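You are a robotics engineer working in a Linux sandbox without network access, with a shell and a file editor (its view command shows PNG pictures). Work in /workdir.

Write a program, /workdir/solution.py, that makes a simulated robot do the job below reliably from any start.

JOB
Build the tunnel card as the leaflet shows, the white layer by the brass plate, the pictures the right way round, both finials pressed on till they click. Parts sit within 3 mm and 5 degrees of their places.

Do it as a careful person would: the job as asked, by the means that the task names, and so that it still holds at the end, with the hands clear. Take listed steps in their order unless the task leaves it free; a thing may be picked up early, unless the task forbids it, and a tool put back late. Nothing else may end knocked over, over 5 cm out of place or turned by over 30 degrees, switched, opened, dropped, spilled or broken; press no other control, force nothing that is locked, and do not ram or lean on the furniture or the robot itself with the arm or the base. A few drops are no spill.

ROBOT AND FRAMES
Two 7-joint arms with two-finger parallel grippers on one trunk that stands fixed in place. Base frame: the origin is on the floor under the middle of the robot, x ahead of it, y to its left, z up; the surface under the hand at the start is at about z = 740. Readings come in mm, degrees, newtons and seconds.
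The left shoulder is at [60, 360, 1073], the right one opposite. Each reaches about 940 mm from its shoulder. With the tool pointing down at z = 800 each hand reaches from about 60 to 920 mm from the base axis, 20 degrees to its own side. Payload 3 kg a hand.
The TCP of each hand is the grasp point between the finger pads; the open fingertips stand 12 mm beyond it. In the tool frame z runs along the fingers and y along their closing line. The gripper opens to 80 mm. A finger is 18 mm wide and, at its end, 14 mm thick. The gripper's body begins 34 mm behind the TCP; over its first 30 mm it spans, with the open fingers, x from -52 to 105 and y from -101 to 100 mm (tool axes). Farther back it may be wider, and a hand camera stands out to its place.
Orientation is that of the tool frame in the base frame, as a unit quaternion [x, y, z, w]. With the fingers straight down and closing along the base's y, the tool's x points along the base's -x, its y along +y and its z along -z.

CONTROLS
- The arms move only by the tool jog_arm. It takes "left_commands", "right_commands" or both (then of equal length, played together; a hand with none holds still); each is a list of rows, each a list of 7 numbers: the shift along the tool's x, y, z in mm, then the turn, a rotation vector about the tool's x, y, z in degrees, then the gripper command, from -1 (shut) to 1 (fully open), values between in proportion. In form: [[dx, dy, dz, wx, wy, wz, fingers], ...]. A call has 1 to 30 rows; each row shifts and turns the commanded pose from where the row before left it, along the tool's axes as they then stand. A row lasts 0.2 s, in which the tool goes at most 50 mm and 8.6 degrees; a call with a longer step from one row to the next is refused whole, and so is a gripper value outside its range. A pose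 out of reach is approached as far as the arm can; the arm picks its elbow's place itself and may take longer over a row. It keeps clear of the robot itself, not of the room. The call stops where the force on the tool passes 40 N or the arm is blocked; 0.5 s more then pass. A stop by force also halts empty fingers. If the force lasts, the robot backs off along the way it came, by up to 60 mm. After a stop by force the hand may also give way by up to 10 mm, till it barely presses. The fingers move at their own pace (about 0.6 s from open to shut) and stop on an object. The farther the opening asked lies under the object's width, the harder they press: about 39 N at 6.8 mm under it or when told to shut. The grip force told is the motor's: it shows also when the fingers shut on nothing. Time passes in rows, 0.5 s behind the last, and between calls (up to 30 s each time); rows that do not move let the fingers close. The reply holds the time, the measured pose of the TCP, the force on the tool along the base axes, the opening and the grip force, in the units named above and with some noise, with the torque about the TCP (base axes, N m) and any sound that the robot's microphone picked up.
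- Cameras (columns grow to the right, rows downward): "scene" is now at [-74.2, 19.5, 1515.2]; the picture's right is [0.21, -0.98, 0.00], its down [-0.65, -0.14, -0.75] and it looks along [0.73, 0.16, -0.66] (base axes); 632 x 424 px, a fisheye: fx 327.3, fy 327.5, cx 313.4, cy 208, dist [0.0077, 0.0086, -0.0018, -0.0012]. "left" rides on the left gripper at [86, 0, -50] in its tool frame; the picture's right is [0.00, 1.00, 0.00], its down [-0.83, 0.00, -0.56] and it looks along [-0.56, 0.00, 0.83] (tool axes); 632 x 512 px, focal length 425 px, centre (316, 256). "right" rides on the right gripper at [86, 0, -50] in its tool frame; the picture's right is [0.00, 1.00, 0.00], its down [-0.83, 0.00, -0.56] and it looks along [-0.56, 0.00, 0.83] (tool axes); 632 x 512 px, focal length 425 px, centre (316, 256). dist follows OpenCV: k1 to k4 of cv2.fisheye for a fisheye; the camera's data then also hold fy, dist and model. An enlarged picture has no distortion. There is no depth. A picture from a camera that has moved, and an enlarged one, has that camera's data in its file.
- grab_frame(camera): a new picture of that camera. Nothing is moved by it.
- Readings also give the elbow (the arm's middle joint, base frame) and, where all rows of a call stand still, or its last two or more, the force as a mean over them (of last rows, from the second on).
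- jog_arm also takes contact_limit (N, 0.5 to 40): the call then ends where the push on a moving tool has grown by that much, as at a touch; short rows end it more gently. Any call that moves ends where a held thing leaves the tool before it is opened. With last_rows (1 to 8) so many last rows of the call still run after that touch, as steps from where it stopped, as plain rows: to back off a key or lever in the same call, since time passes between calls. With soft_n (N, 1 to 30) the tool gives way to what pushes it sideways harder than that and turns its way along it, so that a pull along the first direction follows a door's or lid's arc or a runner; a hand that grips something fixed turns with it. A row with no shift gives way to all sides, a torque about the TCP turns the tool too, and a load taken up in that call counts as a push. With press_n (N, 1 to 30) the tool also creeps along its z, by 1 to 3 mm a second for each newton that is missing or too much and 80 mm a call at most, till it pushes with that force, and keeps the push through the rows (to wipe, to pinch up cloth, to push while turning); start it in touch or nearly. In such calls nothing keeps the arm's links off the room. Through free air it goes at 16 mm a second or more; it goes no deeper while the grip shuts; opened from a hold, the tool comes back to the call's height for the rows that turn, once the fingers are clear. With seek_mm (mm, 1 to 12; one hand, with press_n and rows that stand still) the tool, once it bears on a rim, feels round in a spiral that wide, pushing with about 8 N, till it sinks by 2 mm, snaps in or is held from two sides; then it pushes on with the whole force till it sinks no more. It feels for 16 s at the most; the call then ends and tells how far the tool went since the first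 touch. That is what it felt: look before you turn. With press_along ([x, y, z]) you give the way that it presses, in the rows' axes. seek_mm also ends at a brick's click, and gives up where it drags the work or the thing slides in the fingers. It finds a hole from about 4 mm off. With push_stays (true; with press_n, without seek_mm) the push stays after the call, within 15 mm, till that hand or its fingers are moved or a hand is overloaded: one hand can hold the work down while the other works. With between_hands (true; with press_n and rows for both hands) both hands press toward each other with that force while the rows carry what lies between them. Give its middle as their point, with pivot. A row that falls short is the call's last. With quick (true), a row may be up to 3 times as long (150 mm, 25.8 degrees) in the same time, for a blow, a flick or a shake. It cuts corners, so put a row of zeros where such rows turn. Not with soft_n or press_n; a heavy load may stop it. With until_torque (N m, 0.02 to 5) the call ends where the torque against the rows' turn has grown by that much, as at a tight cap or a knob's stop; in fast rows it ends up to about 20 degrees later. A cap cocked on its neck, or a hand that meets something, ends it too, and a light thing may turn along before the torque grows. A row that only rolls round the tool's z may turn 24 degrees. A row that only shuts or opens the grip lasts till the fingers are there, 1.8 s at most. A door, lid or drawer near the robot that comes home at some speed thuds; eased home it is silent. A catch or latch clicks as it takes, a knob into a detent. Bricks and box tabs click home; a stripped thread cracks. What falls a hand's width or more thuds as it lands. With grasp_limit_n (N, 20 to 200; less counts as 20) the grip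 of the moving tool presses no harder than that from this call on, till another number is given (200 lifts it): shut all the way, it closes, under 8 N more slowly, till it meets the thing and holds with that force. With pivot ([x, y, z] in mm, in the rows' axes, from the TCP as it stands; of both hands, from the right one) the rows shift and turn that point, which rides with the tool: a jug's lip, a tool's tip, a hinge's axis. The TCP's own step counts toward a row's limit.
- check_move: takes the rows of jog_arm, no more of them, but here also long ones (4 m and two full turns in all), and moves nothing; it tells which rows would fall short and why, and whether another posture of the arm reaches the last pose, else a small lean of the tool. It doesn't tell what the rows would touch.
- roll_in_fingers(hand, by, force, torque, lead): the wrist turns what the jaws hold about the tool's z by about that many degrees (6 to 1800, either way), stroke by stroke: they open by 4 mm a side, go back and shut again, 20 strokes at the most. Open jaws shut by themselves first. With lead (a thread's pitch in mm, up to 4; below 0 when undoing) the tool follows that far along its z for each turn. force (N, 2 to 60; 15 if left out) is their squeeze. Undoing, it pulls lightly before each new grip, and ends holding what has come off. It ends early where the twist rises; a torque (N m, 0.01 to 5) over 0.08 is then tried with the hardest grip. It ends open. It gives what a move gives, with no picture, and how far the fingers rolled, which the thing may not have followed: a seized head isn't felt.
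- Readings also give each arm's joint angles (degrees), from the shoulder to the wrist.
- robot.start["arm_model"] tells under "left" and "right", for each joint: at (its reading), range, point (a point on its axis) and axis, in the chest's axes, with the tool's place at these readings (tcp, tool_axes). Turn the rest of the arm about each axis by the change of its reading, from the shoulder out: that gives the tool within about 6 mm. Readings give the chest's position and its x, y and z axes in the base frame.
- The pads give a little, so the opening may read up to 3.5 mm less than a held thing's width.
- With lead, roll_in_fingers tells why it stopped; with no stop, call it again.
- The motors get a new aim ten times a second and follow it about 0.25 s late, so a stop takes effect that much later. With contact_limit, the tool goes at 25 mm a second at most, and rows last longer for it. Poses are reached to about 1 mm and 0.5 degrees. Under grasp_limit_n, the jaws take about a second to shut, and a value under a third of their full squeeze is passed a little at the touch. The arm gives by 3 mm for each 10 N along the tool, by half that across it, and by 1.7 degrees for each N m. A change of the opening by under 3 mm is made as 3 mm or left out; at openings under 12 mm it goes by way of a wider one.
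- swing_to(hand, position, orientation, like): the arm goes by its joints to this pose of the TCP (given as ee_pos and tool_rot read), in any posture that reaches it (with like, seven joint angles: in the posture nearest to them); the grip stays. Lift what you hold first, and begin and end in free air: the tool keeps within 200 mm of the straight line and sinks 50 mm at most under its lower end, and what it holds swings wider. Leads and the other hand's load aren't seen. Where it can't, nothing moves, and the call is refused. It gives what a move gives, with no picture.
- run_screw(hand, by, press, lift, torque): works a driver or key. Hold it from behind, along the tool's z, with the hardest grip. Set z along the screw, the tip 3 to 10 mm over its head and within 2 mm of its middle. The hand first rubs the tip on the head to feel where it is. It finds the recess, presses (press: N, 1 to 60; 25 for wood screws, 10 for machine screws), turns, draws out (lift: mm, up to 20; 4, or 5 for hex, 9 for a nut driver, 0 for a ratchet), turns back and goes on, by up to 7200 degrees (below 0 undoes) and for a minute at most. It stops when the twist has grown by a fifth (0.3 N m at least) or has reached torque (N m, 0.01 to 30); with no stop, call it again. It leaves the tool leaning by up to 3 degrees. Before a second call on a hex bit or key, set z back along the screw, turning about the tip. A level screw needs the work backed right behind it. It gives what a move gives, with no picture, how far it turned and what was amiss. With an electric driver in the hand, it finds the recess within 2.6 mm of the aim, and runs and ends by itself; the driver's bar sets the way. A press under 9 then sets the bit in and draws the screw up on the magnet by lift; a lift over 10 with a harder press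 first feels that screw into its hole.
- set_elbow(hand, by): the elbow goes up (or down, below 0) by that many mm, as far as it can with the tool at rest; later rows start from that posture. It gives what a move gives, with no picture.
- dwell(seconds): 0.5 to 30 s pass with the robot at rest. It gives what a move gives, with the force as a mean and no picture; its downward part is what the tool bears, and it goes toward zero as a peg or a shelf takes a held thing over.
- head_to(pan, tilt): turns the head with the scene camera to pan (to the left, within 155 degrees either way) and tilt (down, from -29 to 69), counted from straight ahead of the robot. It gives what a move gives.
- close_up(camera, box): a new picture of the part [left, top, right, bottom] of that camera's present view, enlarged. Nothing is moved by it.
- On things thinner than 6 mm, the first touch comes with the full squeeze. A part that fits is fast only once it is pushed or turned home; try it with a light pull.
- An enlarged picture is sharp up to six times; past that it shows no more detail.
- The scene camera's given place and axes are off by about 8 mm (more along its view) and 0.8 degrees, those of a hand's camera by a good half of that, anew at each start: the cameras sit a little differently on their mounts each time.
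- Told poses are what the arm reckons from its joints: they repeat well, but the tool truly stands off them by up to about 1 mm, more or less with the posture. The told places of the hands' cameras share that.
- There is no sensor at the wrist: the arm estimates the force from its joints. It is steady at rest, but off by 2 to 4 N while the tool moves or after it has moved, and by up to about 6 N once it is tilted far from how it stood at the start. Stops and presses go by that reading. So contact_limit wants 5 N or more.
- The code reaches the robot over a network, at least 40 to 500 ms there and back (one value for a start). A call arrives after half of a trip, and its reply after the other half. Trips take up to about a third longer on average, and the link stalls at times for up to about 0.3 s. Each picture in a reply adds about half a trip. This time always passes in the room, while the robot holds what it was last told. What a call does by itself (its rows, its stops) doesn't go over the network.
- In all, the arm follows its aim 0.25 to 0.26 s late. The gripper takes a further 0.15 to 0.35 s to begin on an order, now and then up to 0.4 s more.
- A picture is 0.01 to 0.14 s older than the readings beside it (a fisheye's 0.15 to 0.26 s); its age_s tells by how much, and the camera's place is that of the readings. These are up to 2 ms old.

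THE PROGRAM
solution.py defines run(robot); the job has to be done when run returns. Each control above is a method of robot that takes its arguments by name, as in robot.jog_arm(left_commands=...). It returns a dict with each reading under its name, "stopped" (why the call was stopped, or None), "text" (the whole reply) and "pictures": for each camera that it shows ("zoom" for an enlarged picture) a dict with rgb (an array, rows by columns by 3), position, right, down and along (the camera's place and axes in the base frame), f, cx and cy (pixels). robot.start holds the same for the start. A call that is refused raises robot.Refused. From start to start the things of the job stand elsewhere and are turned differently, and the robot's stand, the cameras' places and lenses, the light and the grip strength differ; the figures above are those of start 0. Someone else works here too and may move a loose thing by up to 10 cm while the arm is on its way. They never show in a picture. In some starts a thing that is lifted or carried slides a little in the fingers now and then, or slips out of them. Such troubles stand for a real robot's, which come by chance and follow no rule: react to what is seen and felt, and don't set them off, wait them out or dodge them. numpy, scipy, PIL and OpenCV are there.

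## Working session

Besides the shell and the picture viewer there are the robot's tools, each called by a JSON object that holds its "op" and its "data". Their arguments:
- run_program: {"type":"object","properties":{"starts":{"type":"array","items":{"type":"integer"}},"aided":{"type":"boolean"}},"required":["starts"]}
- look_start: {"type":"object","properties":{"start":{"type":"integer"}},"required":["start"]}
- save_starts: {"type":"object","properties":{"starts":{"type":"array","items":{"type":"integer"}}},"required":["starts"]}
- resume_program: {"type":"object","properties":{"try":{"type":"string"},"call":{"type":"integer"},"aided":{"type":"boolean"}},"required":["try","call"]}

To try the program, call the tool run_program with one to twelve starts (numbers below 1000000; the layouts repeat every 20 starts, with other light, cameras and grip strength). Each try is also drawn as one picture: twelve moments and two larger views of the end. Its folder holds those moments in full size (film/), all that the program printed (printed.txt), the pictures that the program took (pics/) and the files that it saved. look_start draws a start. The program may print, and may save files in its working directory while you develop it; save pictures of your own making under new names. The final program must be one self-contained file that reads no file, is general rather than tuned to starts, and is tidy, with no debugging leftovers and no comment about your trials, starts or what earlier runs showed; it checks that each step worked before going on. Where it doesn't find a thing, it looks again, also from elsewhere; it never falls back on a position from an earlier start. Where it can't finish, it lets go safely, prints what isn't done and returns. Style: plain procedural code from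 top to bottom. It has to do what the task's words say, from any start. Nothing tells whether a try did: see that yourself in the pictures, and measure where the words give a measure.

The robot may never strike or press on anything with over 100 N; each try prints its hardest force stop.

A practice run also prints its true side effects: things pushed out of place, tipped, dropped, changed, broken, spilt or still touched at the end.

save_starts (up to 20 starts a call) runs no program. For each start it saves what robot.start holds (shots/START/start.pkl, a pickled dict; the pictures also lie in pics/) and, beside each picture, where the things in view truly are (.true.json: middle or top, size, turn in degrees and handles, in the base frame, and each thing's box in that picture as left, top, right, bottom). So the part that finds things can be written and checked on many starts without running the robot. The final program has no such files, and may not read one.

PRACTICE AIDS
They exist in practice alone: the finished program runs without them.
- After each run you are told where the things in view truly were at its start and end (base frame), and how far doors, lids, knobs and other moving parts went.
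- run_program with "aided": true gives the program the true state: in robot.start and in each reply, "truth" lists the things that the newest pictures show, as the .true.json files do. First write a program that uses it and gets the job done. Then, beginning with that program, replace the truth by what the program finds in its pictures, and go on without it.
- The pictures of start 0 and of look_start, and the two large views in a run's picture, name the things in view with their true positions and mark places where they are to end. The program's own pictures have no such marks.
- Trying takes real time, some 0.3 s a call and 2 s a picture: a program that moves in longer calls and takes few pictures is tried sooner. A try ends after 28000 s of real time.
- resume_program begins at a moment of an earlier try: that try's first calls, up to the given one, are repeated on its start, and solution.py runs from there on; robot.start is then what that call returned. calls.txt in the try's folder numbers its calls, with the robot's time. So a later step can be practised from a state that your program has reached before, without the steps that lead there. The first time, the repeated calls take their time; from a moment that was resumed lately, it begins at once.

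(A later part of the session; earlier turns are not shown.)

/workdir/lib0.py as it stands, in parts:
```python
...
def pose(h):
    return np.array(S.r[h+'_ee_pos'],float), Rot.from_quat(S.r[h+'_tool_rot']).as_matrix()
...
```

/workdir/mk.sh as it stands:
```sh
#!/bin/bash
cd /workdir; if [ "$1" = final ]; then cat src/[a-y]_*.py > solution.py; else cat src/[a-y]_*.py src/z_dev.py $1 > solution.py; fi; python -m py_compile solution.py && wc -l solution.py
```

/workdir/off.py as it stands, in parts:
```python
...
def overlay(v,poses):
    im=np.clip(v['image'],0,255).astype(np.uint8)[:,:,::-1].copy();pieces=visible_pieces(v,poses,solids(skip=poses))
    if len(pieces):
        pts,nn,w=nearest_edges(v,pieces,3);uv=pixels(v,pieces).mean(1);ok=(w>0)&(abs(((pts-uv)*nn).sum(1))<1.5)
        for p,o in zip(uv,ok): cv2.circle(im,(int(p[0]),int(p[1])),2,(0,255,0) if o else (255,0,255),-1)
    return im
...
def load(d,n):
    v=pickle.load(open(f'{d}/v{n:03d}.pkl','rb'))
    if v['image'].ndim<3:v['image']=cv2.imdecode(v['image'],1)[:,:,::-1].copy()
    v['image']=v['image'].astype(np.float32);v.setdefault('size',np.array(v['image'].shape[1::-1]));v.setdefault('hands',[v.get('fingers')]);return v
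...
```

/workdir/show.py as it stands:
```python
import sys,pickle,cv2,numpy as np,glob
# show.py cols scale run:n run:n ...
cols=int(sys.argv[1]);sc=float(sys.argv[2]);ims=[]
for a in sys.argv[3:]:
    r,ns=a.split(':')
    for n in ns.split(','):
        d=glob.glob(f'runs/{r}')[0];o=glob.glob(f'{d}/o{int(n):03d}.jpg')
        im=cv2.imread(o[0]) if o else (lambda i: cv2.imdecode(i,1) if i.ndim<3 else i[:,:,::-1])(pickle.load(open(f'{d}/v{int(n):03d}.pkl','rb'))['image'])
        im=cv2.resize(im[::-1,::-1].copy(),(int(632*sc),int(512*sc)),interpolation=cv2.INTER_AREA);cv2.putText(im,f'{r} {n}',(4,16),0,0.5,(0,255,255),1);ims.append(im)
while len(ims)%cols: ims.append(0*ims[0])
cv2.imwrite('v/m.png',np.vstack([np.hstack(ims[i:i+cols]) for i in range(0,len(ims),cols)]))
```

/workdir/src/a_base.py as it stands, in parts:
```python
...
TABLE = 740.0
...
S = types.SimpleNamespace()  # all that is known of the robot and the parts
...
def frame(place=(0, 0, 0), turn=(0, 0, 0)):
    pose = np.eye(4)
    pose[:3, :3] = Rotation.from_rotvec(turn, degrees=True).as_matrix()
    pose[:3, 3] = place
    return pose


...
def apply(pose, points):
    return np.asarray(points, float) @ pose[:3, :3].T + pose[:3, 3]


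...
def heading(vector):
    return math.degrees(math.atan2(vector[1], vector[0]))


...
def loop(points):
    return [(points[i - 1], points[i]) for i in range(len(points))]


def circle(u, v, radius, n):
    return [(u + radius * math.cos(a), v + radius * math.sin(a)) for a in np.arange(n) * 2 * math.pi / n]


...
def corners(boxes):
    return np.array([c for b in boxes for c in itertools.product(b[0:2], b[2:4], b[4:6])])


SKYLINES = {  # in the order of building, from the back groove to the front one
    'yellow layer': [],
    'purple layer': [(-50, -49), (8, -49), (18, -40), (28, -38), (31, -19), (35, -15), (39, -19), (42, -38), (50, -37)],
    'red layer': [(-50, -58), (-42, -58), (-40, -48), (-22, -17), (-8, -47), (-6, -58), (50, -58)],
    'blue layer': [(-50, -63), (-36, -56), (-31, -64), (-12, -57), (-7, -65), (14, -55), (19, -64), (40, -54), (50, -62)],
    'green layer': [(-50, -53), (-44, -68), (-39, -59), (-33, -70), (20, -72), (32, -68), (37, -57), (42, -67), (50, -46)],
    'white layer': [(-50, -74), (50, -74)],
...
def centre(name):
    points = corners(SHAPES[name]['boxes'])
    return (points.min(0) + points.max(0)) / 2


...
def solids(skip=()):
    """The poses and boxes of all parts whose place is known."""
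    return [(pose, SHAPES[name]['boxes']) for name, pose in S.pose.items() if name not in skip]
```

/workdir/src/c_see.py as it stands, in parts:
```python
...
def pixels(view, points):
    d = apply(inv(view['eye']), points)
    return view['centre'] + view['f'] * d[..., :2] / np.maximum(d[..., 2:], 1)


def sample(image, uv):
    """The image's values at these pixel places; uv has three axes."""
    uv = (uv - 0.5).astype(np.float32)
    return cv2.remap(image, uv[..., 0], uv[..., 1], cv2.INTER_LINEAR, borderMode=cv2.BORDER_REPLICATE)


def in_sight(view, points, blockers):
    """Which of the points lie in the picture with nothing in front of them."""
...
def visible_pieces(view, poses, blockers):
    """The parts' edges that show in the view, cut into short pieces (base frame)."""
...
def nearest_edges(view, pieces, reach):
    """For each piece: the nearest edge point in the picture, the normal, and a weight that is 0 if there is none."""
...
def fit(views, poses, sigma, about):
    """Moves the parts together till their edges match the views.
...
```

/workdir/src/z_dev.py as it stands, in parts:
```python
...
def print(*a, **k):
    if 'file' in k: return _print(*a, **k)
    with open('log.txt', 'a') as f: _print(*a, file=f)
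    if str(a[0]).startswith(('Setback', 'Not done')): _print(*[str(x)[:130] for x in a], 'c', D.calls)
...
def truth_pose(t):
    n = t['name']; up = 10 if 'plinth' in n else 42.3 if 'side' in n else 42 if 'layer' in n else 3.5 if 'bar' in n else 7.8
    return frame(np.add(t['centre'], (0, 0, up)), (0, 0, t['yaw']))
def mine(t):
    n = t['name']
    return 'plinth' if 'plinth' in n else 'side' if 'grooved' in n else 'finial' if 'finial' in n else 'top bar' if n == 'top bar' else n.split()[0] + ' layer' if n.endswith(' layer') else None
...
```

```bash
cd /workdir; ./mk.sh final; cat > t15.py <<'E'
from off import *
out=[]
for name in ('purple layer','red layer','blue layer','green layer'):
    best=[]
    for d in glob.glob('runs/014_*')+glob.glob('runs/011_start*'):
        for f in sorted(glob.glob(d+'/v*.pkl'))[50:135]:
            v=pickle.load(open(f,'rb'));S.pose=v['poses']
            if name not in S.pose or 'hands' not in v or 'truth' not in v: continue
            T=S.pose[name];e=apply(inv(T),v['eye'][:3,3])-(0,0,-42)
            if T[2,3]<TABLE+150: continue
            t=[t for t in v['truth'] if t['name']==name]
            if not t: continue
            T=truth_pose(t[0]);e=apply(inv(T),v['eye'][:3,3])-(0,0,-42)
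            sgn=np.sign(e[1])
            g=np.stack(np.meshgrid(np.linspace(-58,58,12),[sgn*1.6],np.linspace(-80,-2,8)),-1).reshape(-1,3)
            vis=in_sight(v,apply(T,g),solids(skip=[name])).mean()
            best.append((vis**2*(abs(e[1])/norm(e))**3/norm(e)*v['f'],f))
    for _,f in sorted(best)[::-1][:6:5]:
        v=load(f[:-9],int(f[-7:-4]));S.pose=v['poses'];T=truth_pose([t for t in v['truth'] if t['name']==name][0])
        m,sh=fit([v],{name:T},(2,2,2,1,1,1),T);T=m@T
        sgn=np.sign(apply(inv(T),v['eye'][:3,3])[1])
        X,Z=np.meshgrid(np.arange(-62,62,1/6),np.arange(-8,-86,-1/6));P=np.stack([X,X*0+sgn*1.5,Z],-1)
        im=np.clip(sample(v['image'],pixels(v,apply(T,P)))*1.3,0,255).astype(np.uint8)[:,:,::-1].copy();print(name,sgn,f,sh)
        for x in range(-60,61,10): cv2.line(im,((x+62)*6,0),((x+62)*6,8),(0,0,0));cv2.putText(im,str(x),((x+62)*6-10,20),0,0.4,(0,0,0))
        for z in range(-80,-9,10): cv2.putText(im,str(z),(0,(-8-z)*6+4),0,0.4,(0,0,0))
        for x,z in SKYLINES[name]: cv2.circle(im,(int((x+62)*6),int((-8-z)*6)),2,(0,255,255),-1)
        out.append(im)
cv2.imwrite('v/m.png',np.vstack([np.hstack(out[i:i+2]) for i in range(0,8,2)]))
E
python t15.py
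```

```text
1148 solution.pyTraceback (most recent call last):
  File "/workdir/t15.py", line 28, in <module>
    cv2.imwrite('v/m.png',np.vstack([np.hstack(out[i:i+2]) for i in range(0,8,2)]))
                                     ~~~~~~~~~^^^^^^^^^^^^
    return _nx.concatenate(arrs, 1, dtype=dtype, casting=casting)
           ~~~~~~~~~~~~~~~^^^^^^^^^^^^^^^^^^^^^^^^^^^^^^^^^^^^^^^
ValueError: need at least one array to concatenate
```

```bash
cd /workdir; python - <<'E'
import pickle
v=pickle.load(open('runs/014_start47/v060.pkl','rb'))
for t in v['truth']: print(t['name'],t['centre'],t['yaw'],t.get('size'))
E
```

```text
tunnel card plinth [705.0, 11.0, 750.0] -165.0 [146.0, 105.0, 20.0]
yellow sky layer [714.0, -24.0, 802.0] -165.0 [120.0, 3.0, 84.0]
purple cliff layer [772.0, 180.0, 791.0] -90.0 [120.0, 3.0, 84.0]
red boat layer [562.0, 178.0, 791.0] -90.0 [120.0, 3.0, 84.0]
blue wave layer [688.0, 179.0, 791.0] -90.0 [120.0, 3.0, 84.0]
green dune layer [605.0, 179.0, 791.0] -90.0 [120.0, 3.0, 84.0]
white window layer [727.0, 179.0, 791.0] -90.0 [120.0, 3.0, 84.0]
grooved side [764.0, 26.0, 805.0] -165.0 [11.0, 92.0, 113.0]
grooved side [646.0, -6.0, 805.0] 15.0 [11.0, 92.0, 113.0]
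top bar [595.0, -217.0, 760.0] -80.0 [146.0, 88.0, 6.0]
blue finial [647.0, -183.0, 756.0] -80.0 [16.0, 16.0, 15.0]
blue finial [676.0, -246.0, 756.0] 138.0 [16.0, 16.0, 15.0]
layer stand [667.0, 179.0, 751.0] -90.0 [136.0, 250.0, 23.0]
number nine card [658.0, -515.0, 762.0] -90.0 [88.0, 56.0, 11.0]
tunnel card leaflet [1023.0, -33.0, 873.0] -90.0 [420.0, 193.0, 265.0]
number five card [658.0, -403.0, 762.0] -90.0 [88.0, 56.0, 11.0]
```

```bash
cd /workdir; sed -i "s/t\['name'\]==name/mine(t)==name/g" t15.py; python t15.py
```

```text
purple layer -1.0 runs/014_start50/v060.pkl 0.7349397590361446
purple layer 1.0 runs/014_start47/v064.pkl 0.7976190476190477
red layer -1.0 runs/014_start50/v069.pkl 0.7647058823529411
red layer -1.0 runs/014_start41/v072.pkl 0.6933333333333334
blue layer 1.0 runs/014_start50/v082.pkl 0.7555555555555555
blue layer -1.0 runs/014_start41/v085.pkl 0.7228915662650602
green layer -1.0 runs/014_start50/v095.pkl 0.8666666666666667
green layer -1.0 runs/014_start41/v096.pkl 0.7125
```

View /workdir/v/m.png

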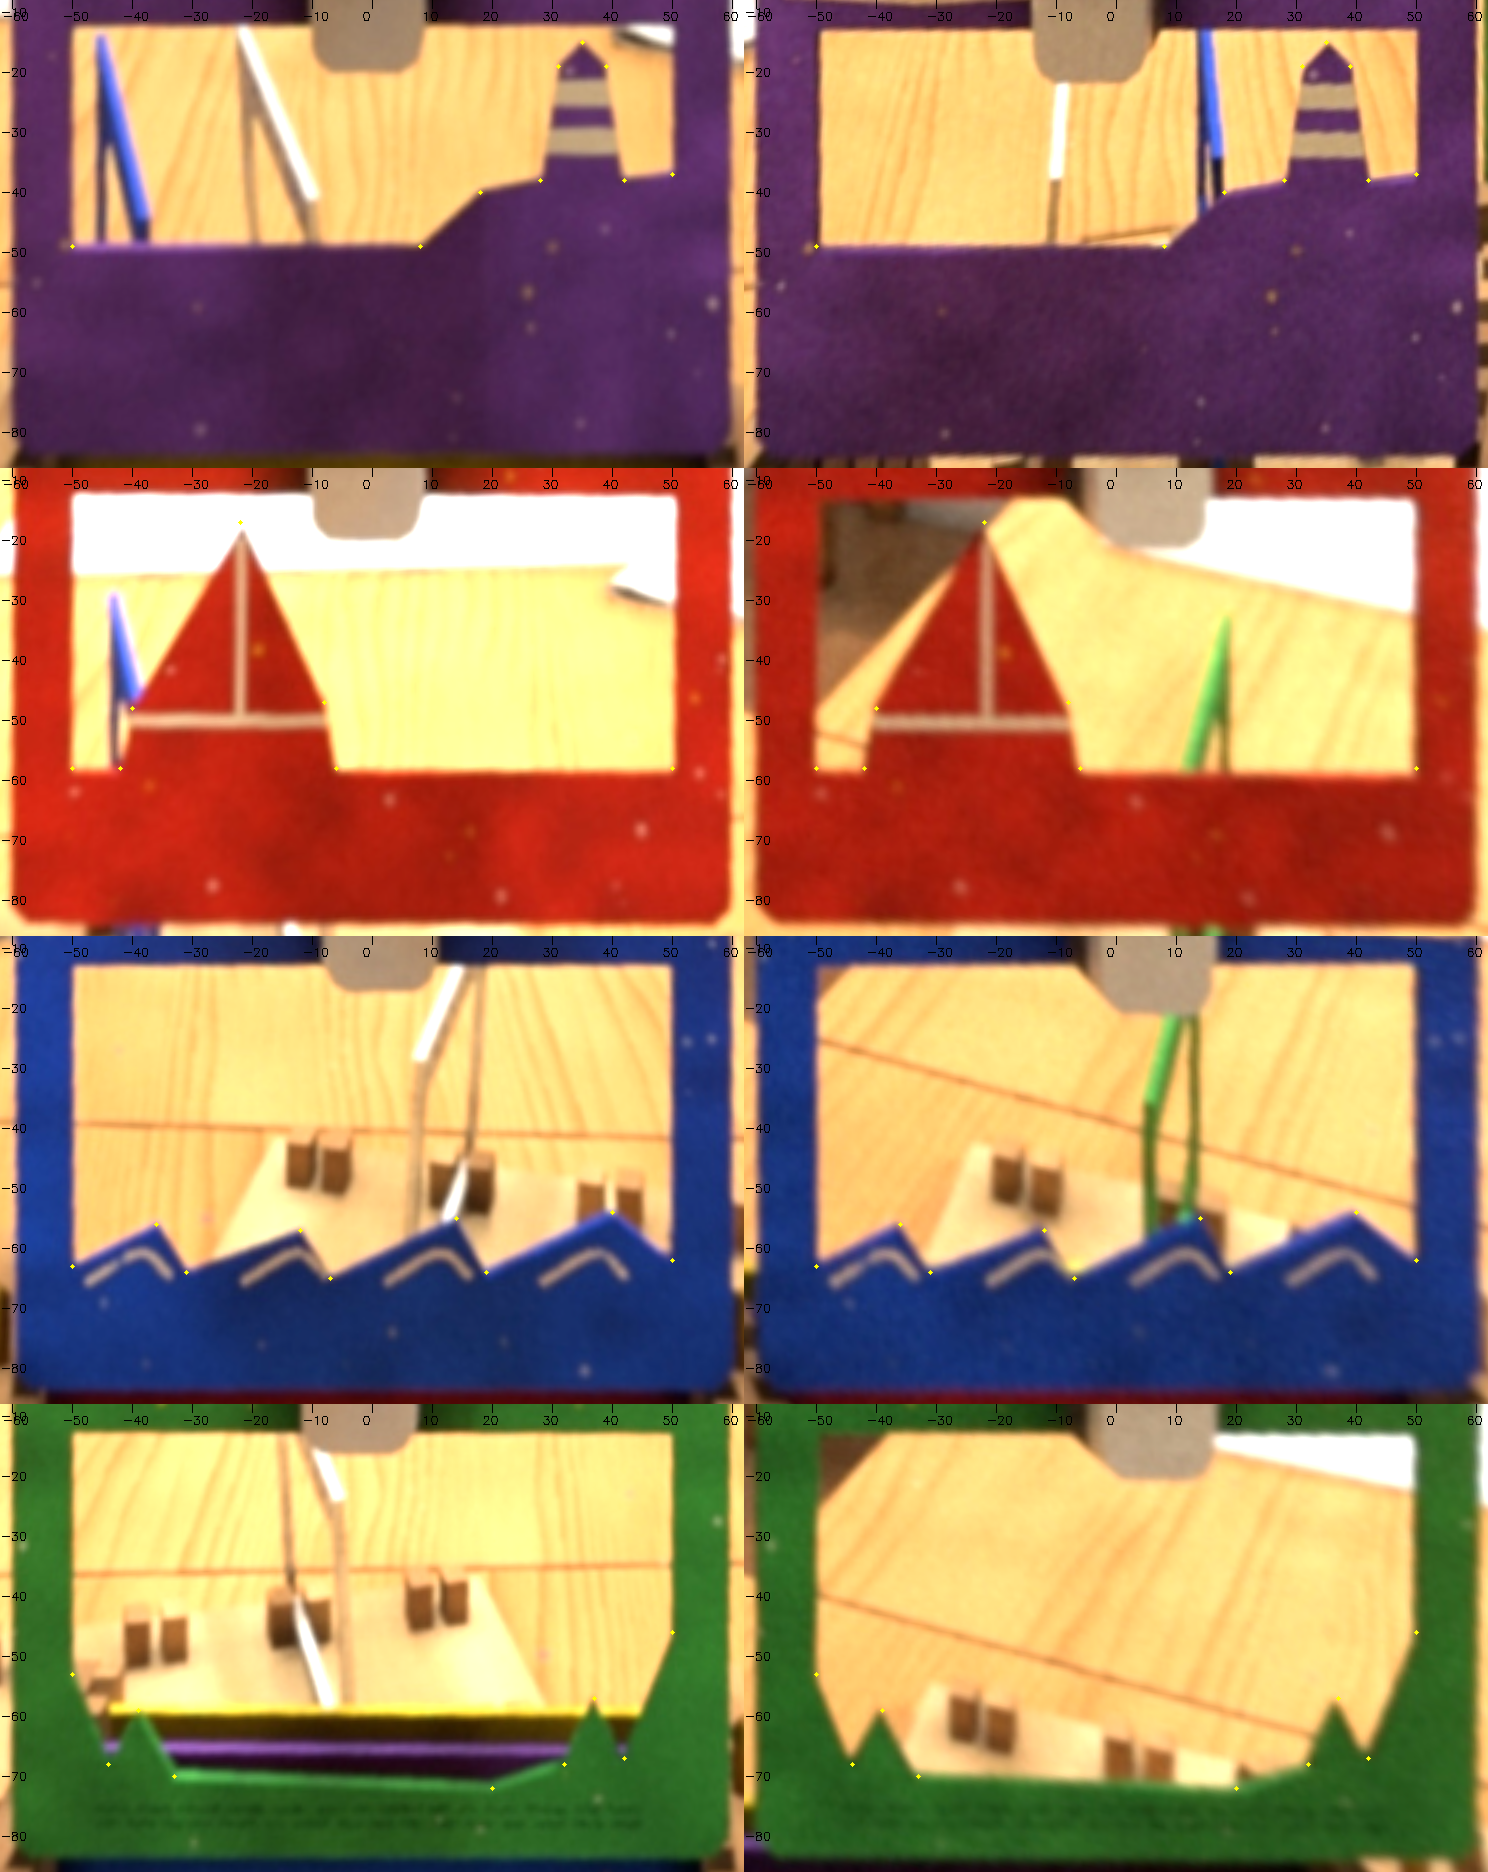

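```bash
cd /workdir; for k in 47 50; do grep -A6 -m1 "build_in (blue layer)" runs/014_start$k/log.txt | cut -c1-170; done; python - <<'E'
import re
for k in (47,50):
    L=open(f'/workdir/runs/014_start{k}/log.txt').read().split('build_in (blue layer)')[1].split('\n')[1]
    print(k,re.findall(r'v\[(\d+), (\d+)\]',L))
E
```

```text
  build_in (blue layer) c 207 t 403.3
    v[88, 89] blue layer 0.66/[145, 110] d [-0.5 -1.2  1.8  0.7  0.2 -0.4] vs [ 0.1 -0.8  1.2] tilt 0/0 yaw -90/-90
    v[88, 89] blue layer 0.73/[147, 104] d [ 0.4  1.1  1.7 -0.7 -0.1 -0.4] vs [ 0.2 -0.9  1.1] tilt 0/0 yaw 90/-90
    v[88] blue layer 0.72/[147] d [ 0.1 -0.  -0.   0.  -0.  -0. ] vs [ 0.1 -0.8  1.1] tilt 0/0 yaw 90/-90
    v[89] blue layer 0.72/[104] d [-0.2  0.   0.  -0.   0.  -0. ] vs [ 0.2 -1.1  1.2] tilt 0/0 yaw 90/-90
    inspect (blue layer) -> True
    misfit (blue layer) -> (163.46 -10.87 105.39)
  build_in (blue layer) c 174 t 314.9
    v[76, 77] blue layer 0.80/[157, 99] d [0.4 0.1 0.8 0.1 0.  0.1] vs [0.5 0.4 0.3] tilt 0/0 yaw -77/-76
    v[76, 77] blue layer 0.89/[157, 96] d [-0.4 -0.1  0.9 -0.2 -0.   0.1] vs [0.6 0.4 0.4] tilt 0/0 yaw 103/-76
    v[76] blue layer 0.86/[157] d [-0.  -0.1 -0.1 -0.   0.  -0. ] vs [0.7 0.4 0.3] tilt 0/0 yaw 103/-76
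    v[77] blue layer 0.92/[96] d [ 0.1  0.1 -0.1  0.  -0.  -0. ] vs [0.4 0.5 0.3] tilt 0/0 yaw 103/-76
    inspect (blue layer) -> True
    misfit (blue layer) -> (227.11 -11.22 106.29)
47 [('88', '89')]
50 [('76', '77')]
```

```bash
cd /workdir; cat > t16.py <<'E'
from off import *
ims=[]
for d,ns in (('runs/014_start47',(88,89)),('runs/014_start50',(76,77))):
    for n in ns:
        v=load(d,n);S.pose=v['poses'];name='blue layer'
        T=truth_pose([t for t in v['truth'] if mine(t)==name][0]);m,sh=fit([v],{name:T},(2,2,2,1,1,1),T)
        ims.append(overlay(v,{name:m@T})[::-1,::-1])
cv2.imwrite('v/m.png',np.vstack([np.hstack(ims[:2]),np.hstack(ims[2:])]))
E
python t16.py
```

```text
(no output)
```

View /workdir/v/m.png

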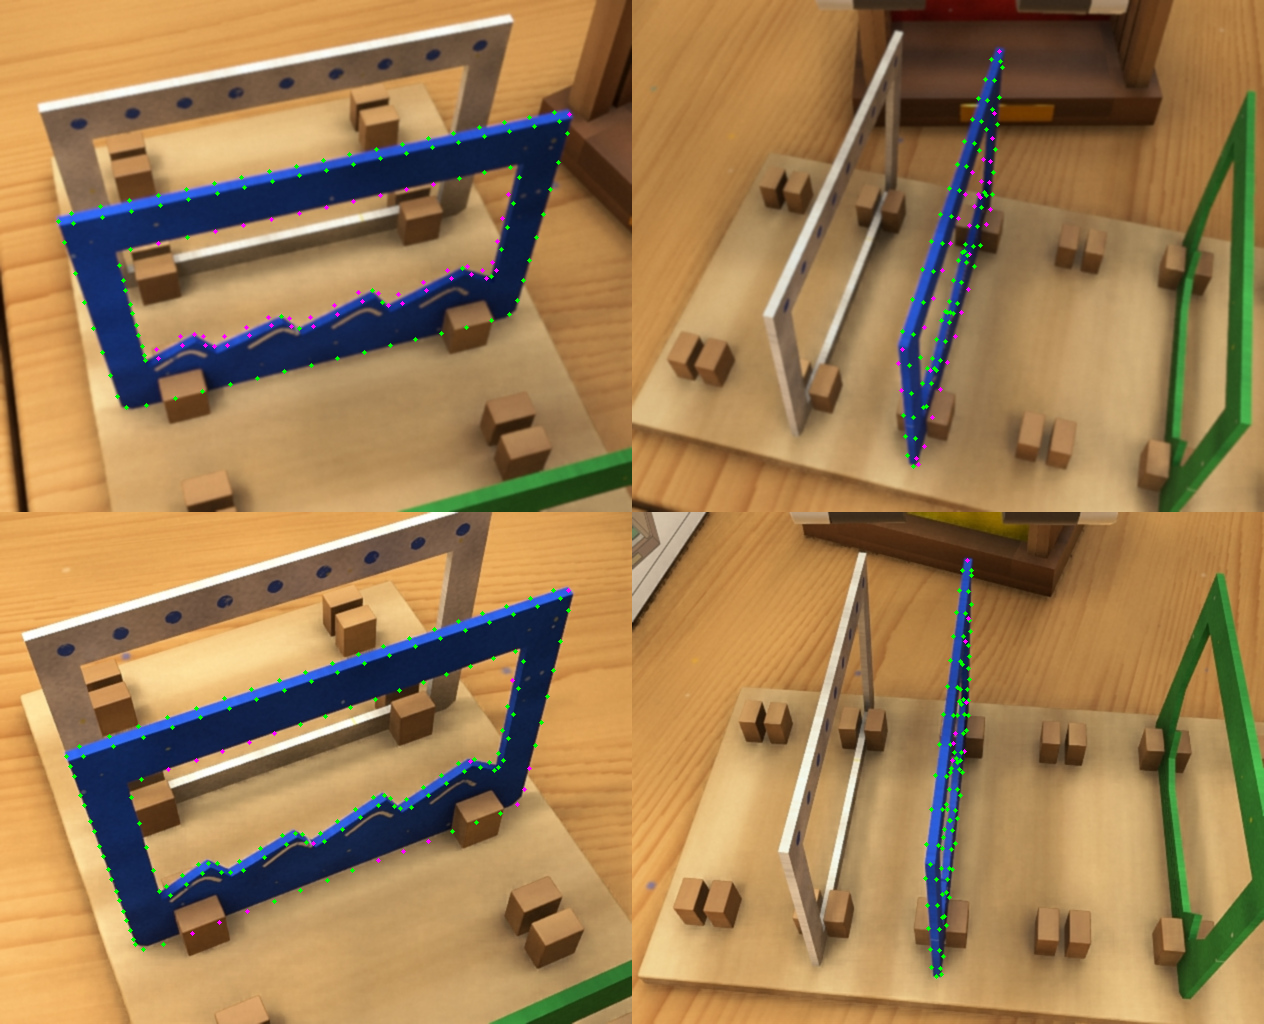

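```bash
cd /workdir; cat > t16.py <<'E'
from off import *
ims=[]
for d,ns in (('runs/014_start50',(76,77)),):
    vs=[load(d,n) for n in ns];S.pose=vs[0]['poses'];name='blue layer';T0=S.pose[name]
    for flip in (0,180):
        T=T0@frame(turn=(0,0,flip));m,sh=fit(vs,{name:T},(4,4,2,2,1,3),T@frame(centre(name)));print(flip,heading(T[:,0]),sh)
        ims.append(cv2.resize(overlay(vs[0],{name:m@T})[::-1,::-1][220:450,100:550],None,fx=2,fy=2))
cv2.imwrite('v/m.png',np.vstack(ims))
E
python t16.py
```

```text
0 -76.6152607854668 0.8125
180 103.3847392145332 0.8735177865612648
```

View /workdir/v/m.png

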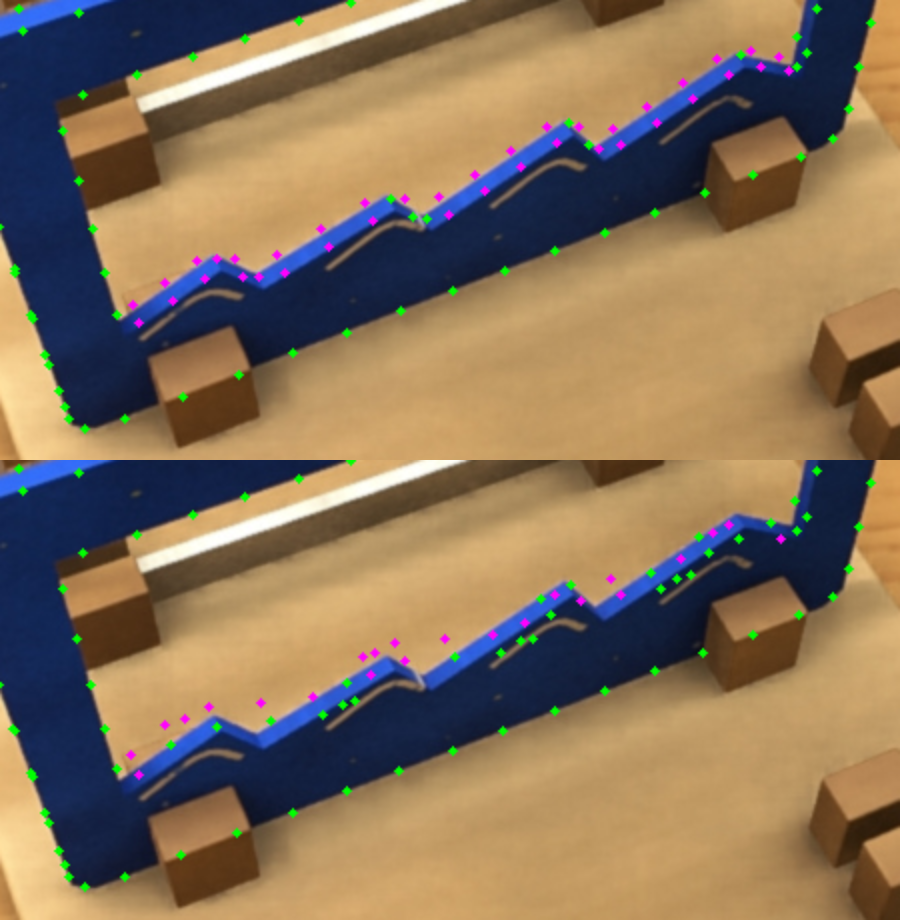

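```bash
cd /workdir; cat > t17.py <<'E'
from off import *
import collections
data=collections.defaultdict(list)
for d in glob.glob('runs/014_*'):
    for f in sorted(glob.glob(d+'/v*.pkl'))[36:125]:
        v=load(d,int(f[-7:-4]));S.pose=v['poses']
        for t in v['truth']:
            name=mine(t)
            if name not in SKYLINES or name in v['built'] or v['f']<700: continue
            T=truth_pose(t);e=apply(inv(T),v['eye'][:3,3])-(0,0,-42)
            if abs(e[1])/norm(e)<0.5: continue
            uv=pixels(v,apply(T,corners([(-60,60,0,0,-84,0)])))
            if (uv<0).any() or (uv>v['size']).any(): continue
            m,sh=fit([v],{name:T},(2,2,2,1,1,1),T);T=m@T
            if sh<0.6: continue
            p=visible_pieces(v,{name:T},solids(skip=[name]));pts,nn,w=nearest_edges(v,p,4.5)
            loc=apply(inv(T),p);flat=abs(loc[:,0,1]-loc[:,1,1])<0.01;E=inv(T)@v['eye']
            rays=np.c_[(pts-v['centre'])/v['f'],np.ones(len(pts))]@E[:3,:3].T
            hit=E[:3,3]+rays*((loc[:,0,1]-E[1,3])/rays[:,1])[:,None]
            for i in np.nonzero(flat&(w>0.45))[0]: data[name].append((*loc[i].mean(0)[[0,2]],*hit[i,[0,2]]))
for name,D in data.items():
    D=np.array(D);sky=SKYLINES[name];print(name,len(D))
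    segs=[((-60,0),(60,0)),((-60,0),(-60,-81)),((60,0),(60,-81)),((-57,-84),(57,-84))]+(loop([(50,-13),(-50,-13)]+sky) if sky else [])
    for a,b in segs:
        a,b=np.array(a,float),np.array(b,float);u=(b-a)/norm(b-a);n=np.array([-u[1],u[0]]);s=(D[:,:2]-a)@u
        k=(abs((D[:,:2]-a)@n)<0.02)&(s>0)&(s<norm(b-a))
        if k.sum()>3: r=(D[k,2:]-a)@n;h=s[k]<norm(b-a)/2;print('  ',a,b,k.sum(),(np.median(r)*n).round(1),np.round([np.median(r[h]) if h.any() else 0,np.median(r[~h]) if (~h).any() else 0],1))
E
python t17.py 2>&1 | sed 's/\. / /g; s/  */ /g' | awk '/layer/{printf "\n"} {printf "%s;", $0}'
```

```text
yellow layer 848; [-60 0.] [60 0.] 200 [ 0 -0.1] [-0.1 -0.1]; [-60 0.] [-60 -81.] 45 [-0 -0.] [-0.1 -0 ]; [60 0.] [ 60 -81.] 97 [-0.1 -0 ] [-0.1 -0.1]; [-57 -84.] [ 57 -84.] 115 [ 0 -0.] [-0.1 0 ];
purple layer 1474; [-60 0.] [60 0.] 310 [-0 0.] [0 0.]; [-60 0.] [-60 -81.] 120 [0.1 0 ] [0.1 0.1]; [60 0.] [ 60 -81.] 126 [-0.1 -0 ] [-0.1 -0.1]; [-57 -84.] [ 57 -84.] 124 [-0 0.1] [0.1 0.1]; [ 50 -37.] [ 50 -13.] 54 [ 0.2 -0 ] [-0.2 -0.2]; [ 50 -13.] [-50 -13.] 134 [0 0.4] [-0.4 -0.4]; [-50 -13.] [-50 -49.] 81 [-0.1 -0 ] [-0.1 -0.2]; [-50 -49.] [ 8 -49.] 180 [ 0 -0.4] [-0.4 -0.3]; [ 8 -49.] [ 18 -40.] 51 [ 0.3 -0.3] [-0.4 -0.5]; [ 18 -40.] [ 28 -38.] 43 [ 0.1 -0.5] [-0.7 -0.4]; [ 28 -38.] [ 31 -19.] 67 [ 0.1 -0 ] [-0.1 -0.2]; [ 31 -19.] [ 35 -15.] 30 [ 0.4 -0.4] [-0.5 -0.6]; [ 35 -15.] [ 39 -19.] 31 [-0.3 -0.3] [-0.1 -0.7]; [ 39 -19.] [ 42 -38.] 60 [-0.1 -0 ] [-0.1 -0 ]; [ 42 -38.] [ 50 -37.] 40 [ 0.1 -0.4] [-0.5 -0.4];
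red layer 963; [-60 0.] [60 0.] 196 [-0 0.] [ 0 -0.]; [-60 0.] [-60 -81.] 60 [0 0.] [0 0.1]; [60 0.] [ 60 -81.] 63 [-0.1 -0 ] [-0.2 -0.1]; [-57 -84.] [ 57 -84.] 98 [-0 0.1] [0.1 0.1]; [ 50 -58.] [ 50 -13.] 74 [ 0.2 -0 ] [-0.2 -0.1]; [ 50 -13.] [-50 -13.] 88 [0 0.3] [-0.2 -0.3]; [-50 -13.] [-50 -58.] 55 [-0.1 -0 ] [-0 -0.1]; [-50 -58.] [-42 -58.] 23 [ 0 -0.7] [-1.4 -0.6]; [-42 -58.] [-40 -48.] 14 [ 0.2 -0 ] [-0.1 -0.2]; [-40 -48.] [-22 -17.] 74 [ 0.2 -0.1] [-0.2 -0.3]; [-22 -17.] [ -8 -47.] 65 [-0.2 -0.1] [-0.3 -0.2]; [ -8 -47.] [ -6 -58.] 20 [-0.1 -0 ] [-0.4 -0.1]; [ -6 -58.] [ 50 -58.] 117 [ 0 -0.7] [-0.7 -0.7];
blue layer 1253; [-60 0.] [60 0.] 284 [-0 0.] [ 0 -0.]; [-60 0.] [-60 -81.] 111 [0.2 0 ] [0.2 0.3]; [60 0.] [ 60 -81.] 65 [-0 -0.] [-0.1 -0 ]; [-57 -84.] [ 57 -84.] 108 [-0 0.1] [0.1 0.1]; [ 50 -62.] [ 50 -13.] 106 [ 0.1 -0 ] [-0 -0.2]; [ 50 -13.] [-50 -13.] 122 [0 0.4] [-0.4 -0.4]; [-50 -13.] [-50 -63.] 81 [-0.1 -0 ] [-0.1 -0.1]; [-50 -63.] [-36 -56.] 50 [ 0.1 -0.2] [-0.2 -0.3]; [-36 -56.] [-31 -64.] 28 [-0.2 -0.1] [-0.4 -0.2]; [-31 -64.] [-12 -57.] 59 [ 0.1 -0.3] [-0.3 -0.3]; [-12 -57.] [ -7 -65.] 28 [-0.1 -0.1] [-0.1 -0.2]; [ -7 -65.] [ 14 -55.] 61 [ 0.1 -0.2] [-0.2 -0.3]; [ 14 -55.] [ 19 -64.] 28 [-0.1 -0.1] [-0.1 -0.2]; [ 19 -64.] [ 40 -54.] 65 [ 0.1 -0.3] [-0.3 -0.5]; [ 40 -54.] [ 50 -62.] 37 [-0.2 -0.2] [-0.3 -0.4];
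green layer 1214; [-60 0.] [60 0.] 256 [-0 0.] [0 0.]; [-60 0.] [-60 -81.] 85 [0.1 0 ] [0 0.1]; [60 0.] [ 60 -81.] 76 [-0.3 -0 ] [-0.2 -0.3]; [-57 -84.] [ 57 -84.] 125 [-0 0.4] [0.3 0.4]; [ 50 -46.] [ 50 -13.] 68 [ 0.1 -0 ] [-0 -0.1]; [ 50 -13.] [-50 -13.] 105 [0 0.4] [-0.4 -0.4]; [-50 -13.] [-50 -53.] 67 [-0.1 -0 ] [-0.1 -0.1]; [-50 -53.] [-44 -68.] 43 [-0 -0.] [-0 -0.]; [-44 -68.] [-39 -59.] 30 [ 0.1 -0 ] [-0.1 -0.1]; [-39 -59.] [-33 -70.] 38 [-0.1 -0.1] [-0 -0.2]; [-33 -70.] [ 20 -72.] 141 [-0 -0.4] [-0.4 -0.3]; [ 20 -72.] [ 32 -68.] 42 [ 0.1 -0.3] [-0.3 -0.4]; [ 32 -68.] [ 37 -57.] 34 [ 0.2 -0.1] [-0.3 -0.1]; [ 37 -57.] [ 42 -67.] 28 [-0.3 -0.1] [-0.3 -0.1]; [ 42 -67.] [ 50 -46.] 57 [ 0.4 -0.1] [-0.2 -0.4];
white layer 736; [-60 0.] [60 0.] 184 [ 0 -0.] [-0 -0.]; [-60 0.] [-60 -81.] 62 [-0 -0.] [-0 -0.1]; [60 0.] [ 60 -81.] 42 [-0.1 -0 ] [ 0.1 -0.1]; [-57 -84.] [ 57 -84.] 77 [-0 0.4] [0.2 1 ]; [ 50 -74.] [ 50 -13.] 77 [ 0.1 -0 ] [-0 -0.2]; [ 50 -13.] [-50 -13.] 72 [0 0.3] [-0.3 -0.2]; [-50 -13.] [-50 -74.] 43 [-0 -0.] [-0 0.1]; [-50 -74.] [ 50 -74.] 162 [ 0 -0.] [-0.1 -0 ];
```

```bash
cd /workdir; python - <<'E'
import pickle,json,glob,numpy as np
s=pickle.load(open('shots/0/start.pkl','rb'))
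for h in ('left','right'): print(h,s['arm_model'][h])
v=pickle.load(open('runs/014_start47/v060.pkl','rb'));print(v['truth'][3])
for k in range(20):
    ts={}
    for f in glob.glob(f'shots/{k}/pics/*.true.json'):
        j=json.load(open(f));j=j if isinstance(j,list) else j['things']
        for t in j: ts[t['name']+str(t['centre'])]=t
    if k==0: print([(t['name'],t['centre'],t['size'],t['yaw']) for t in ts.values() if 'layer' not in t['name']])
    print(k,*[f"{t['name'].split()[-2][:4]}{t['name'].split()[-1][:4]}({t['centre'][0]:.0f},{t['centre'][1]:.0f})" for t in ts.values() if t['name'].endswith(('stand','rest','plinth'))])
E
```

```text
left {'at': [0.22, -3.05, -0.22, 122.59, -0.04, 60.49, 0.03], 'range': [[-164.0, 164.0], [-99.0, 99.0], [-164.0, 164.0], [6.0, 174.0], [-164.0, 164.0], [-33.0, 179.0], [-209.0, 119.0]], 'point': [[60.0, 360.0, 0.0], [60.0, 360.0, 0.0], [43.2, 360.1, 315.6], [125.6, 360.1, 319.9], [500.3, 360.1, 202.3], [500.3, 360.1, 202.3], [588.3, 360.1, 95.3]], 'axis': [[0.0, 0.0, -1.0], [0.0039, 1.0, 0.0], [0.0531, -0.0002, -0.9986], [0.0, 1.0, -0.0002], [-0.8699, 0.0001, 0.4931], [0.0003, 1.0, 0.0005], [0.0006, -0.0005, 1.0]], 'slides': [False, False, False, False, False, False, False], 'tcp': [588.2, 360.1, -4.7], 'tool_axes': [[-1.0, -0.0003, 0.0006], [-0.0003, 1.0, 0.0005], [-0.0006, 0.0005, -1.0]]}
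right {'at': [14.76, -5.36, 5.23, 135.47, 0.65, 49.89, 19.52], 'range': [[-164.0, 164.0], [-99.0, 99.0], [-164.0, 164.0], [6.0, 174.0], [-164.0, 164.0], [-33.0, 179.0], [-209.0, 119.0]], 'point': [[60.0, -360.0, 0.0], [60.0, -360.0, 0.0], [31.5, -367.5, 314.6], [108.7, -339.4, 322.3], [435.1, -222.5, 137.9], [435.1, -222.5, 137.9], [518.0, -193.0, 30.9]], 'axis': [[0.0, 0.0, 1.0], [-0.2548, 0.967, 0.0], [-0.0903, -0.0238, 0.9956], [-0.3415, 0.9399, -0.0085], [0.7205, 0.2559, -0.6445], [-0.3346, 0.9423, 0.0001], [-0.0003, 0.0, -1.0]], 'slides': [False, False, False, False, False, False, False], 'tcp': [518.0, -193.0, -69.1], 'tool_axes': [[-1.0, -0.0005, 0.0003], [-0.0005, 1.0, 0.0], [-0.0003, 0.0, -1.0]]}
{'name': 'red boat layer', 'centre': [562.0, 178.0, 791.0], 'size': [120.0, 3.0, 84.0], 'yaw': -90.0, 'tilt': 0, 'foot_top_z': [749.0, 833.0]}
[('tunnel card plinth', [680.0, 22.0, 750.0], [146.0, 105.0, 20.0], -28.0), ('grooved side', [821.0, -132.0, 806.0], [11.0, 92.0, 113.0], -81.0), ('grooved side', [833.0, -211.0, 806.0], [11.0, 92.0, 113.0], -81.0), ('top bar', [683.0, -194.0, 760.0], [146.0, 88.0, 6.0], -81.0), ('blue finial', [736.0, -162.0, 756.0], [16.0, 16.0, 15.0], -81.0), ('blue finial', [766.0, -191.0, 756.0], [16.0, 16.0, 15.0], 79.0), ('number five card', [658.0, -353.0, 762.0], [88.0, 56.0, 11.0], -90.0), ('frame rest', [760.0, -182.0, 750.0], [168.0, 250.0, 21.0], -81.0), ('number eight card', [744.0, -353.0, 762.0], [88.0, 56.0, 11.0], -90.0)]
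0 cardplin(680,22) framrest(760,-182) layestan(689,207)
1 cardplin(678,-40) layestan(714,158) framrest(750,-234)
2 cardplin(502,30) framrest(646,-188) layestan(560,214)
3 cardplin(417,45) framrest(583,-158)
4 cardplin(621,69) layestan(591,276) framrest(583,-138)
5 cardplin(432,29) framrest(629,-200) layestan(642,205)
6 cardplin(441,-138) layestan(578,132) framrest(664,-247)
7 cardplin(705,11) framrest(671,-203) layestan(667,179)
8 cardplin(673,122) layestan(683,306) framrest(674,-100)
9 cardplin(630,54) framrest(730,-149) layestan(651,263)
10 cardplin(685,45) framrest(596,-149) layestan(595,249)
11 cardplin(537,61) framrest(620,-139) cardrest(650,-359)
12 cardplin(583,-25) layestan(656,160) framrest(710,-232)
13 cardplin(534,83) layestan(775,264)
14 cardplin(558,-40) framrest(677,-207) layestan(676,117)
15 cardplin(559,23) framrest(678,-195)
16 cardplin(569,45) framrest(692,-148)
17 cardplin(544,-1) framrest(680,-182)
18 cardplin(703,83) framrest(664,-124) layestan(641,249)
19 cardplin(660,10) framrest(705,-188) layestan(691,212)
```

```bash
cd /workdir; python show.py 2 0.9 014_start12:3,5,6,18
```

```text
(no output)
```

View /workdir/v/m.png

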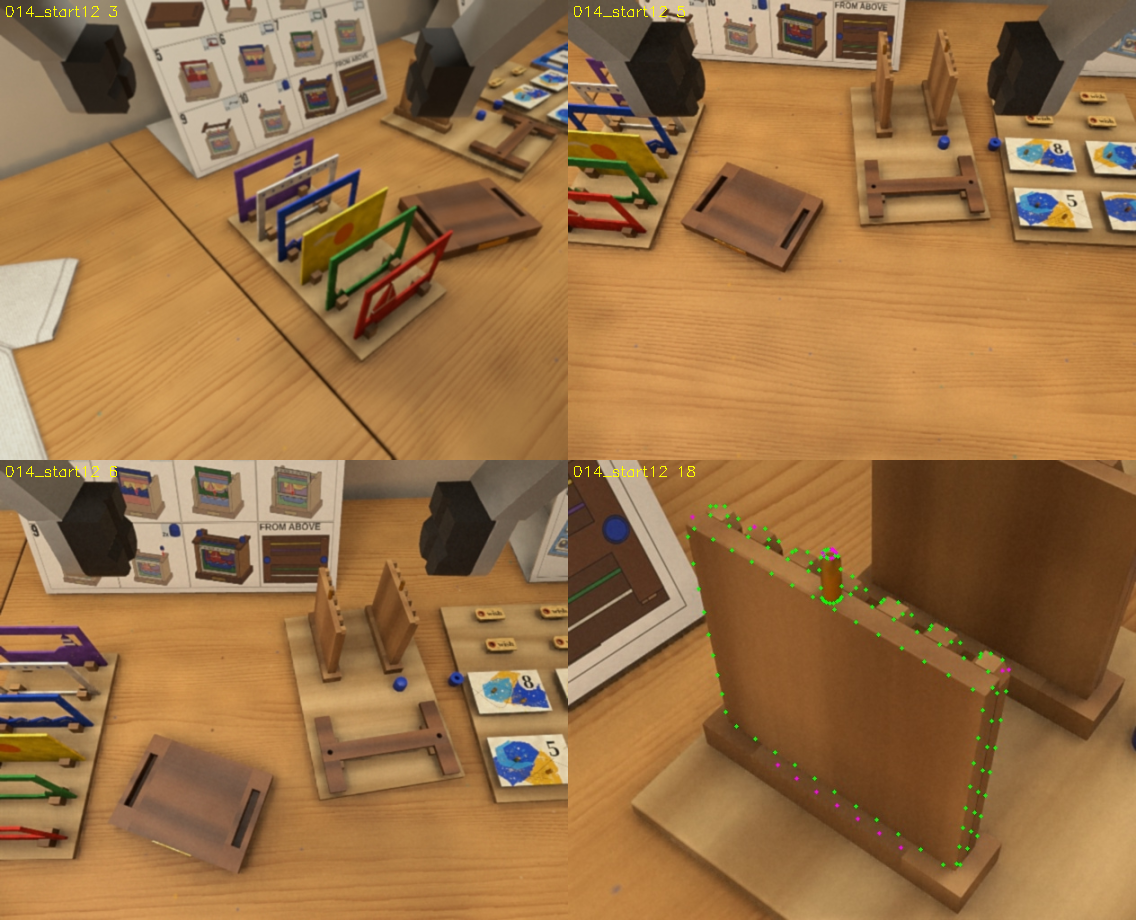

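```bash
cd /workdir; mkdir -p bak; cp -r src bak/src_014; rm src/r[123].py
cat runs/014_start*/jog.txt | awk '{w=$(NF-1)} $NF=="None" && w<5 {printf "%.1f\n", w}' | sort -n | uniq -c | tr '\n' ' '; echo
grep -B22 -m1 "did not click" runs/014_start50/log.txt | cut -c1-150 | tail -16; awk '$2>=364 && $2<=378' runs/014_start50/jog.txt | cut -c1-60,95-200 | head -12
```

```text
    212 0.0       6 1.6      16 1.7       1 1.8      60 1.9      26 2.0       1 4.0       1 4.1 
    v[151] plinth++++++++++ 0.89/[296] d [-0.6 -1.2 -0.6 -0.   0.1  0.2] vs [-0.3 -0.3  1.1] tilt 0/0 yaw -3/-2
    v[150, 151] second finial 0.94/[25, 10] d [-0.5  0.6 -0.5 -0.4  0.3 -0. ] vs [ 0.9  0.6 -0.5] tilt 0/0 yaw -3/8
    v[152] plinth++++++++++ 0.88/[348] d [ 0.3 -0.1 -0.1  0.   0.   0.1] vs [0.6 0.8 1.6] tilt 0/0 yaw -3/-2
    v[153] plinth++++++++++ 0.89/[318] d [-0.9 -1.1 -0.6 -0.   0.1  0.1] vs [-0.3 -0.2  0.9] tilt 0/0 yaw -3/-2
    v[152, 153] second finial 0.94/[25, 11] d [ 0.1 -0.1 -0.  -0.   0.3 -0. ] vs [ 1.   0.2 -0.7] tilt 0/1 yaw -3/9
  press_till_click (left) c 370 t 674.4
    v[154] plinth++++++++++ 0.78/[408] d [ 2.3  0.4  0.1  0.   0.  -0.2] vs [3.  1.  1.6] tilt 0/0 yaw -3/-3
    v[155] plinth++++++++++ 0.78/[315] d [-0.4 -1.1 -0.8  0.   0.1  0.1] vs [2.4 0.  0.8] tilt 0/0 yaw -3/-3
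    v[154, 155] second finial 0.94/[23, 12] d [ 0.1  0.4 -1.9 -0.   1.4 -0. ] vs [ 0.4  0.4 -0.8] tilt 1/1 yaw -3/23
    misfit (second finial) -> (1.64 0.91 0.32)
    misfit (second finial) -> (1.64 0.91 0.32)
    v[156] plinth++++++++++ 0.92/[266] d [-2.2 -0.2 -0.1  0.   0.   0.1] vs [0.7 1.  1.5] tilt 0/0 yaw -3/-3
    v[157] plinth++++++++++ 0.89/[327] d [-1.1 -1.2 -0.6 -0.   0.   0.2] vs [-0.5 -0.2  0.9] tilt 0/0 yaw -3/-3
    v[156, 157] second finial 0.96/[28, 27] d [-1.1 -0.1  1.2 -0.1  0.9  0. ] vs [ 0.7  0.5 -0.5] tilt 1/0 yaw -3/23
    misfit (second finial) -> (1.17 1.28 0.32)
Setback: the second finial did not click
right 364 15 [ 498.2  -74.  1000.4  -44.4  148.6   10.3] [ 1357 [-1.1 -0.8 -1.9] 25.8 None
left 367 5 [748.7  41.4 882.    4.3 179.5  -0.5] [27. 50. -40.6] 15.0 None
left 370 10 [750.1  41.8 869.    4.3 179.5  -0.5] [27. 52. - 5.3] 15.0 None
left 371 12 [752.2  41.4 867.1   4.1 179.   -0.5] [27. 52. -20.1] 15.3 None
left 372 12 [753.3  41.2 867.    4.1 178.9  -0.4] [27. 52. -30.3] 15.3 None
left 375 4 [754.3  41.  867.1   4.1 178.9  -0.4] [27. 52. -40.3] 26.2 None
left 376 5 [749.7  42.1 917.4   4.1 179.6  -0.9] [27. 48. -40.6] 26.2 None
```

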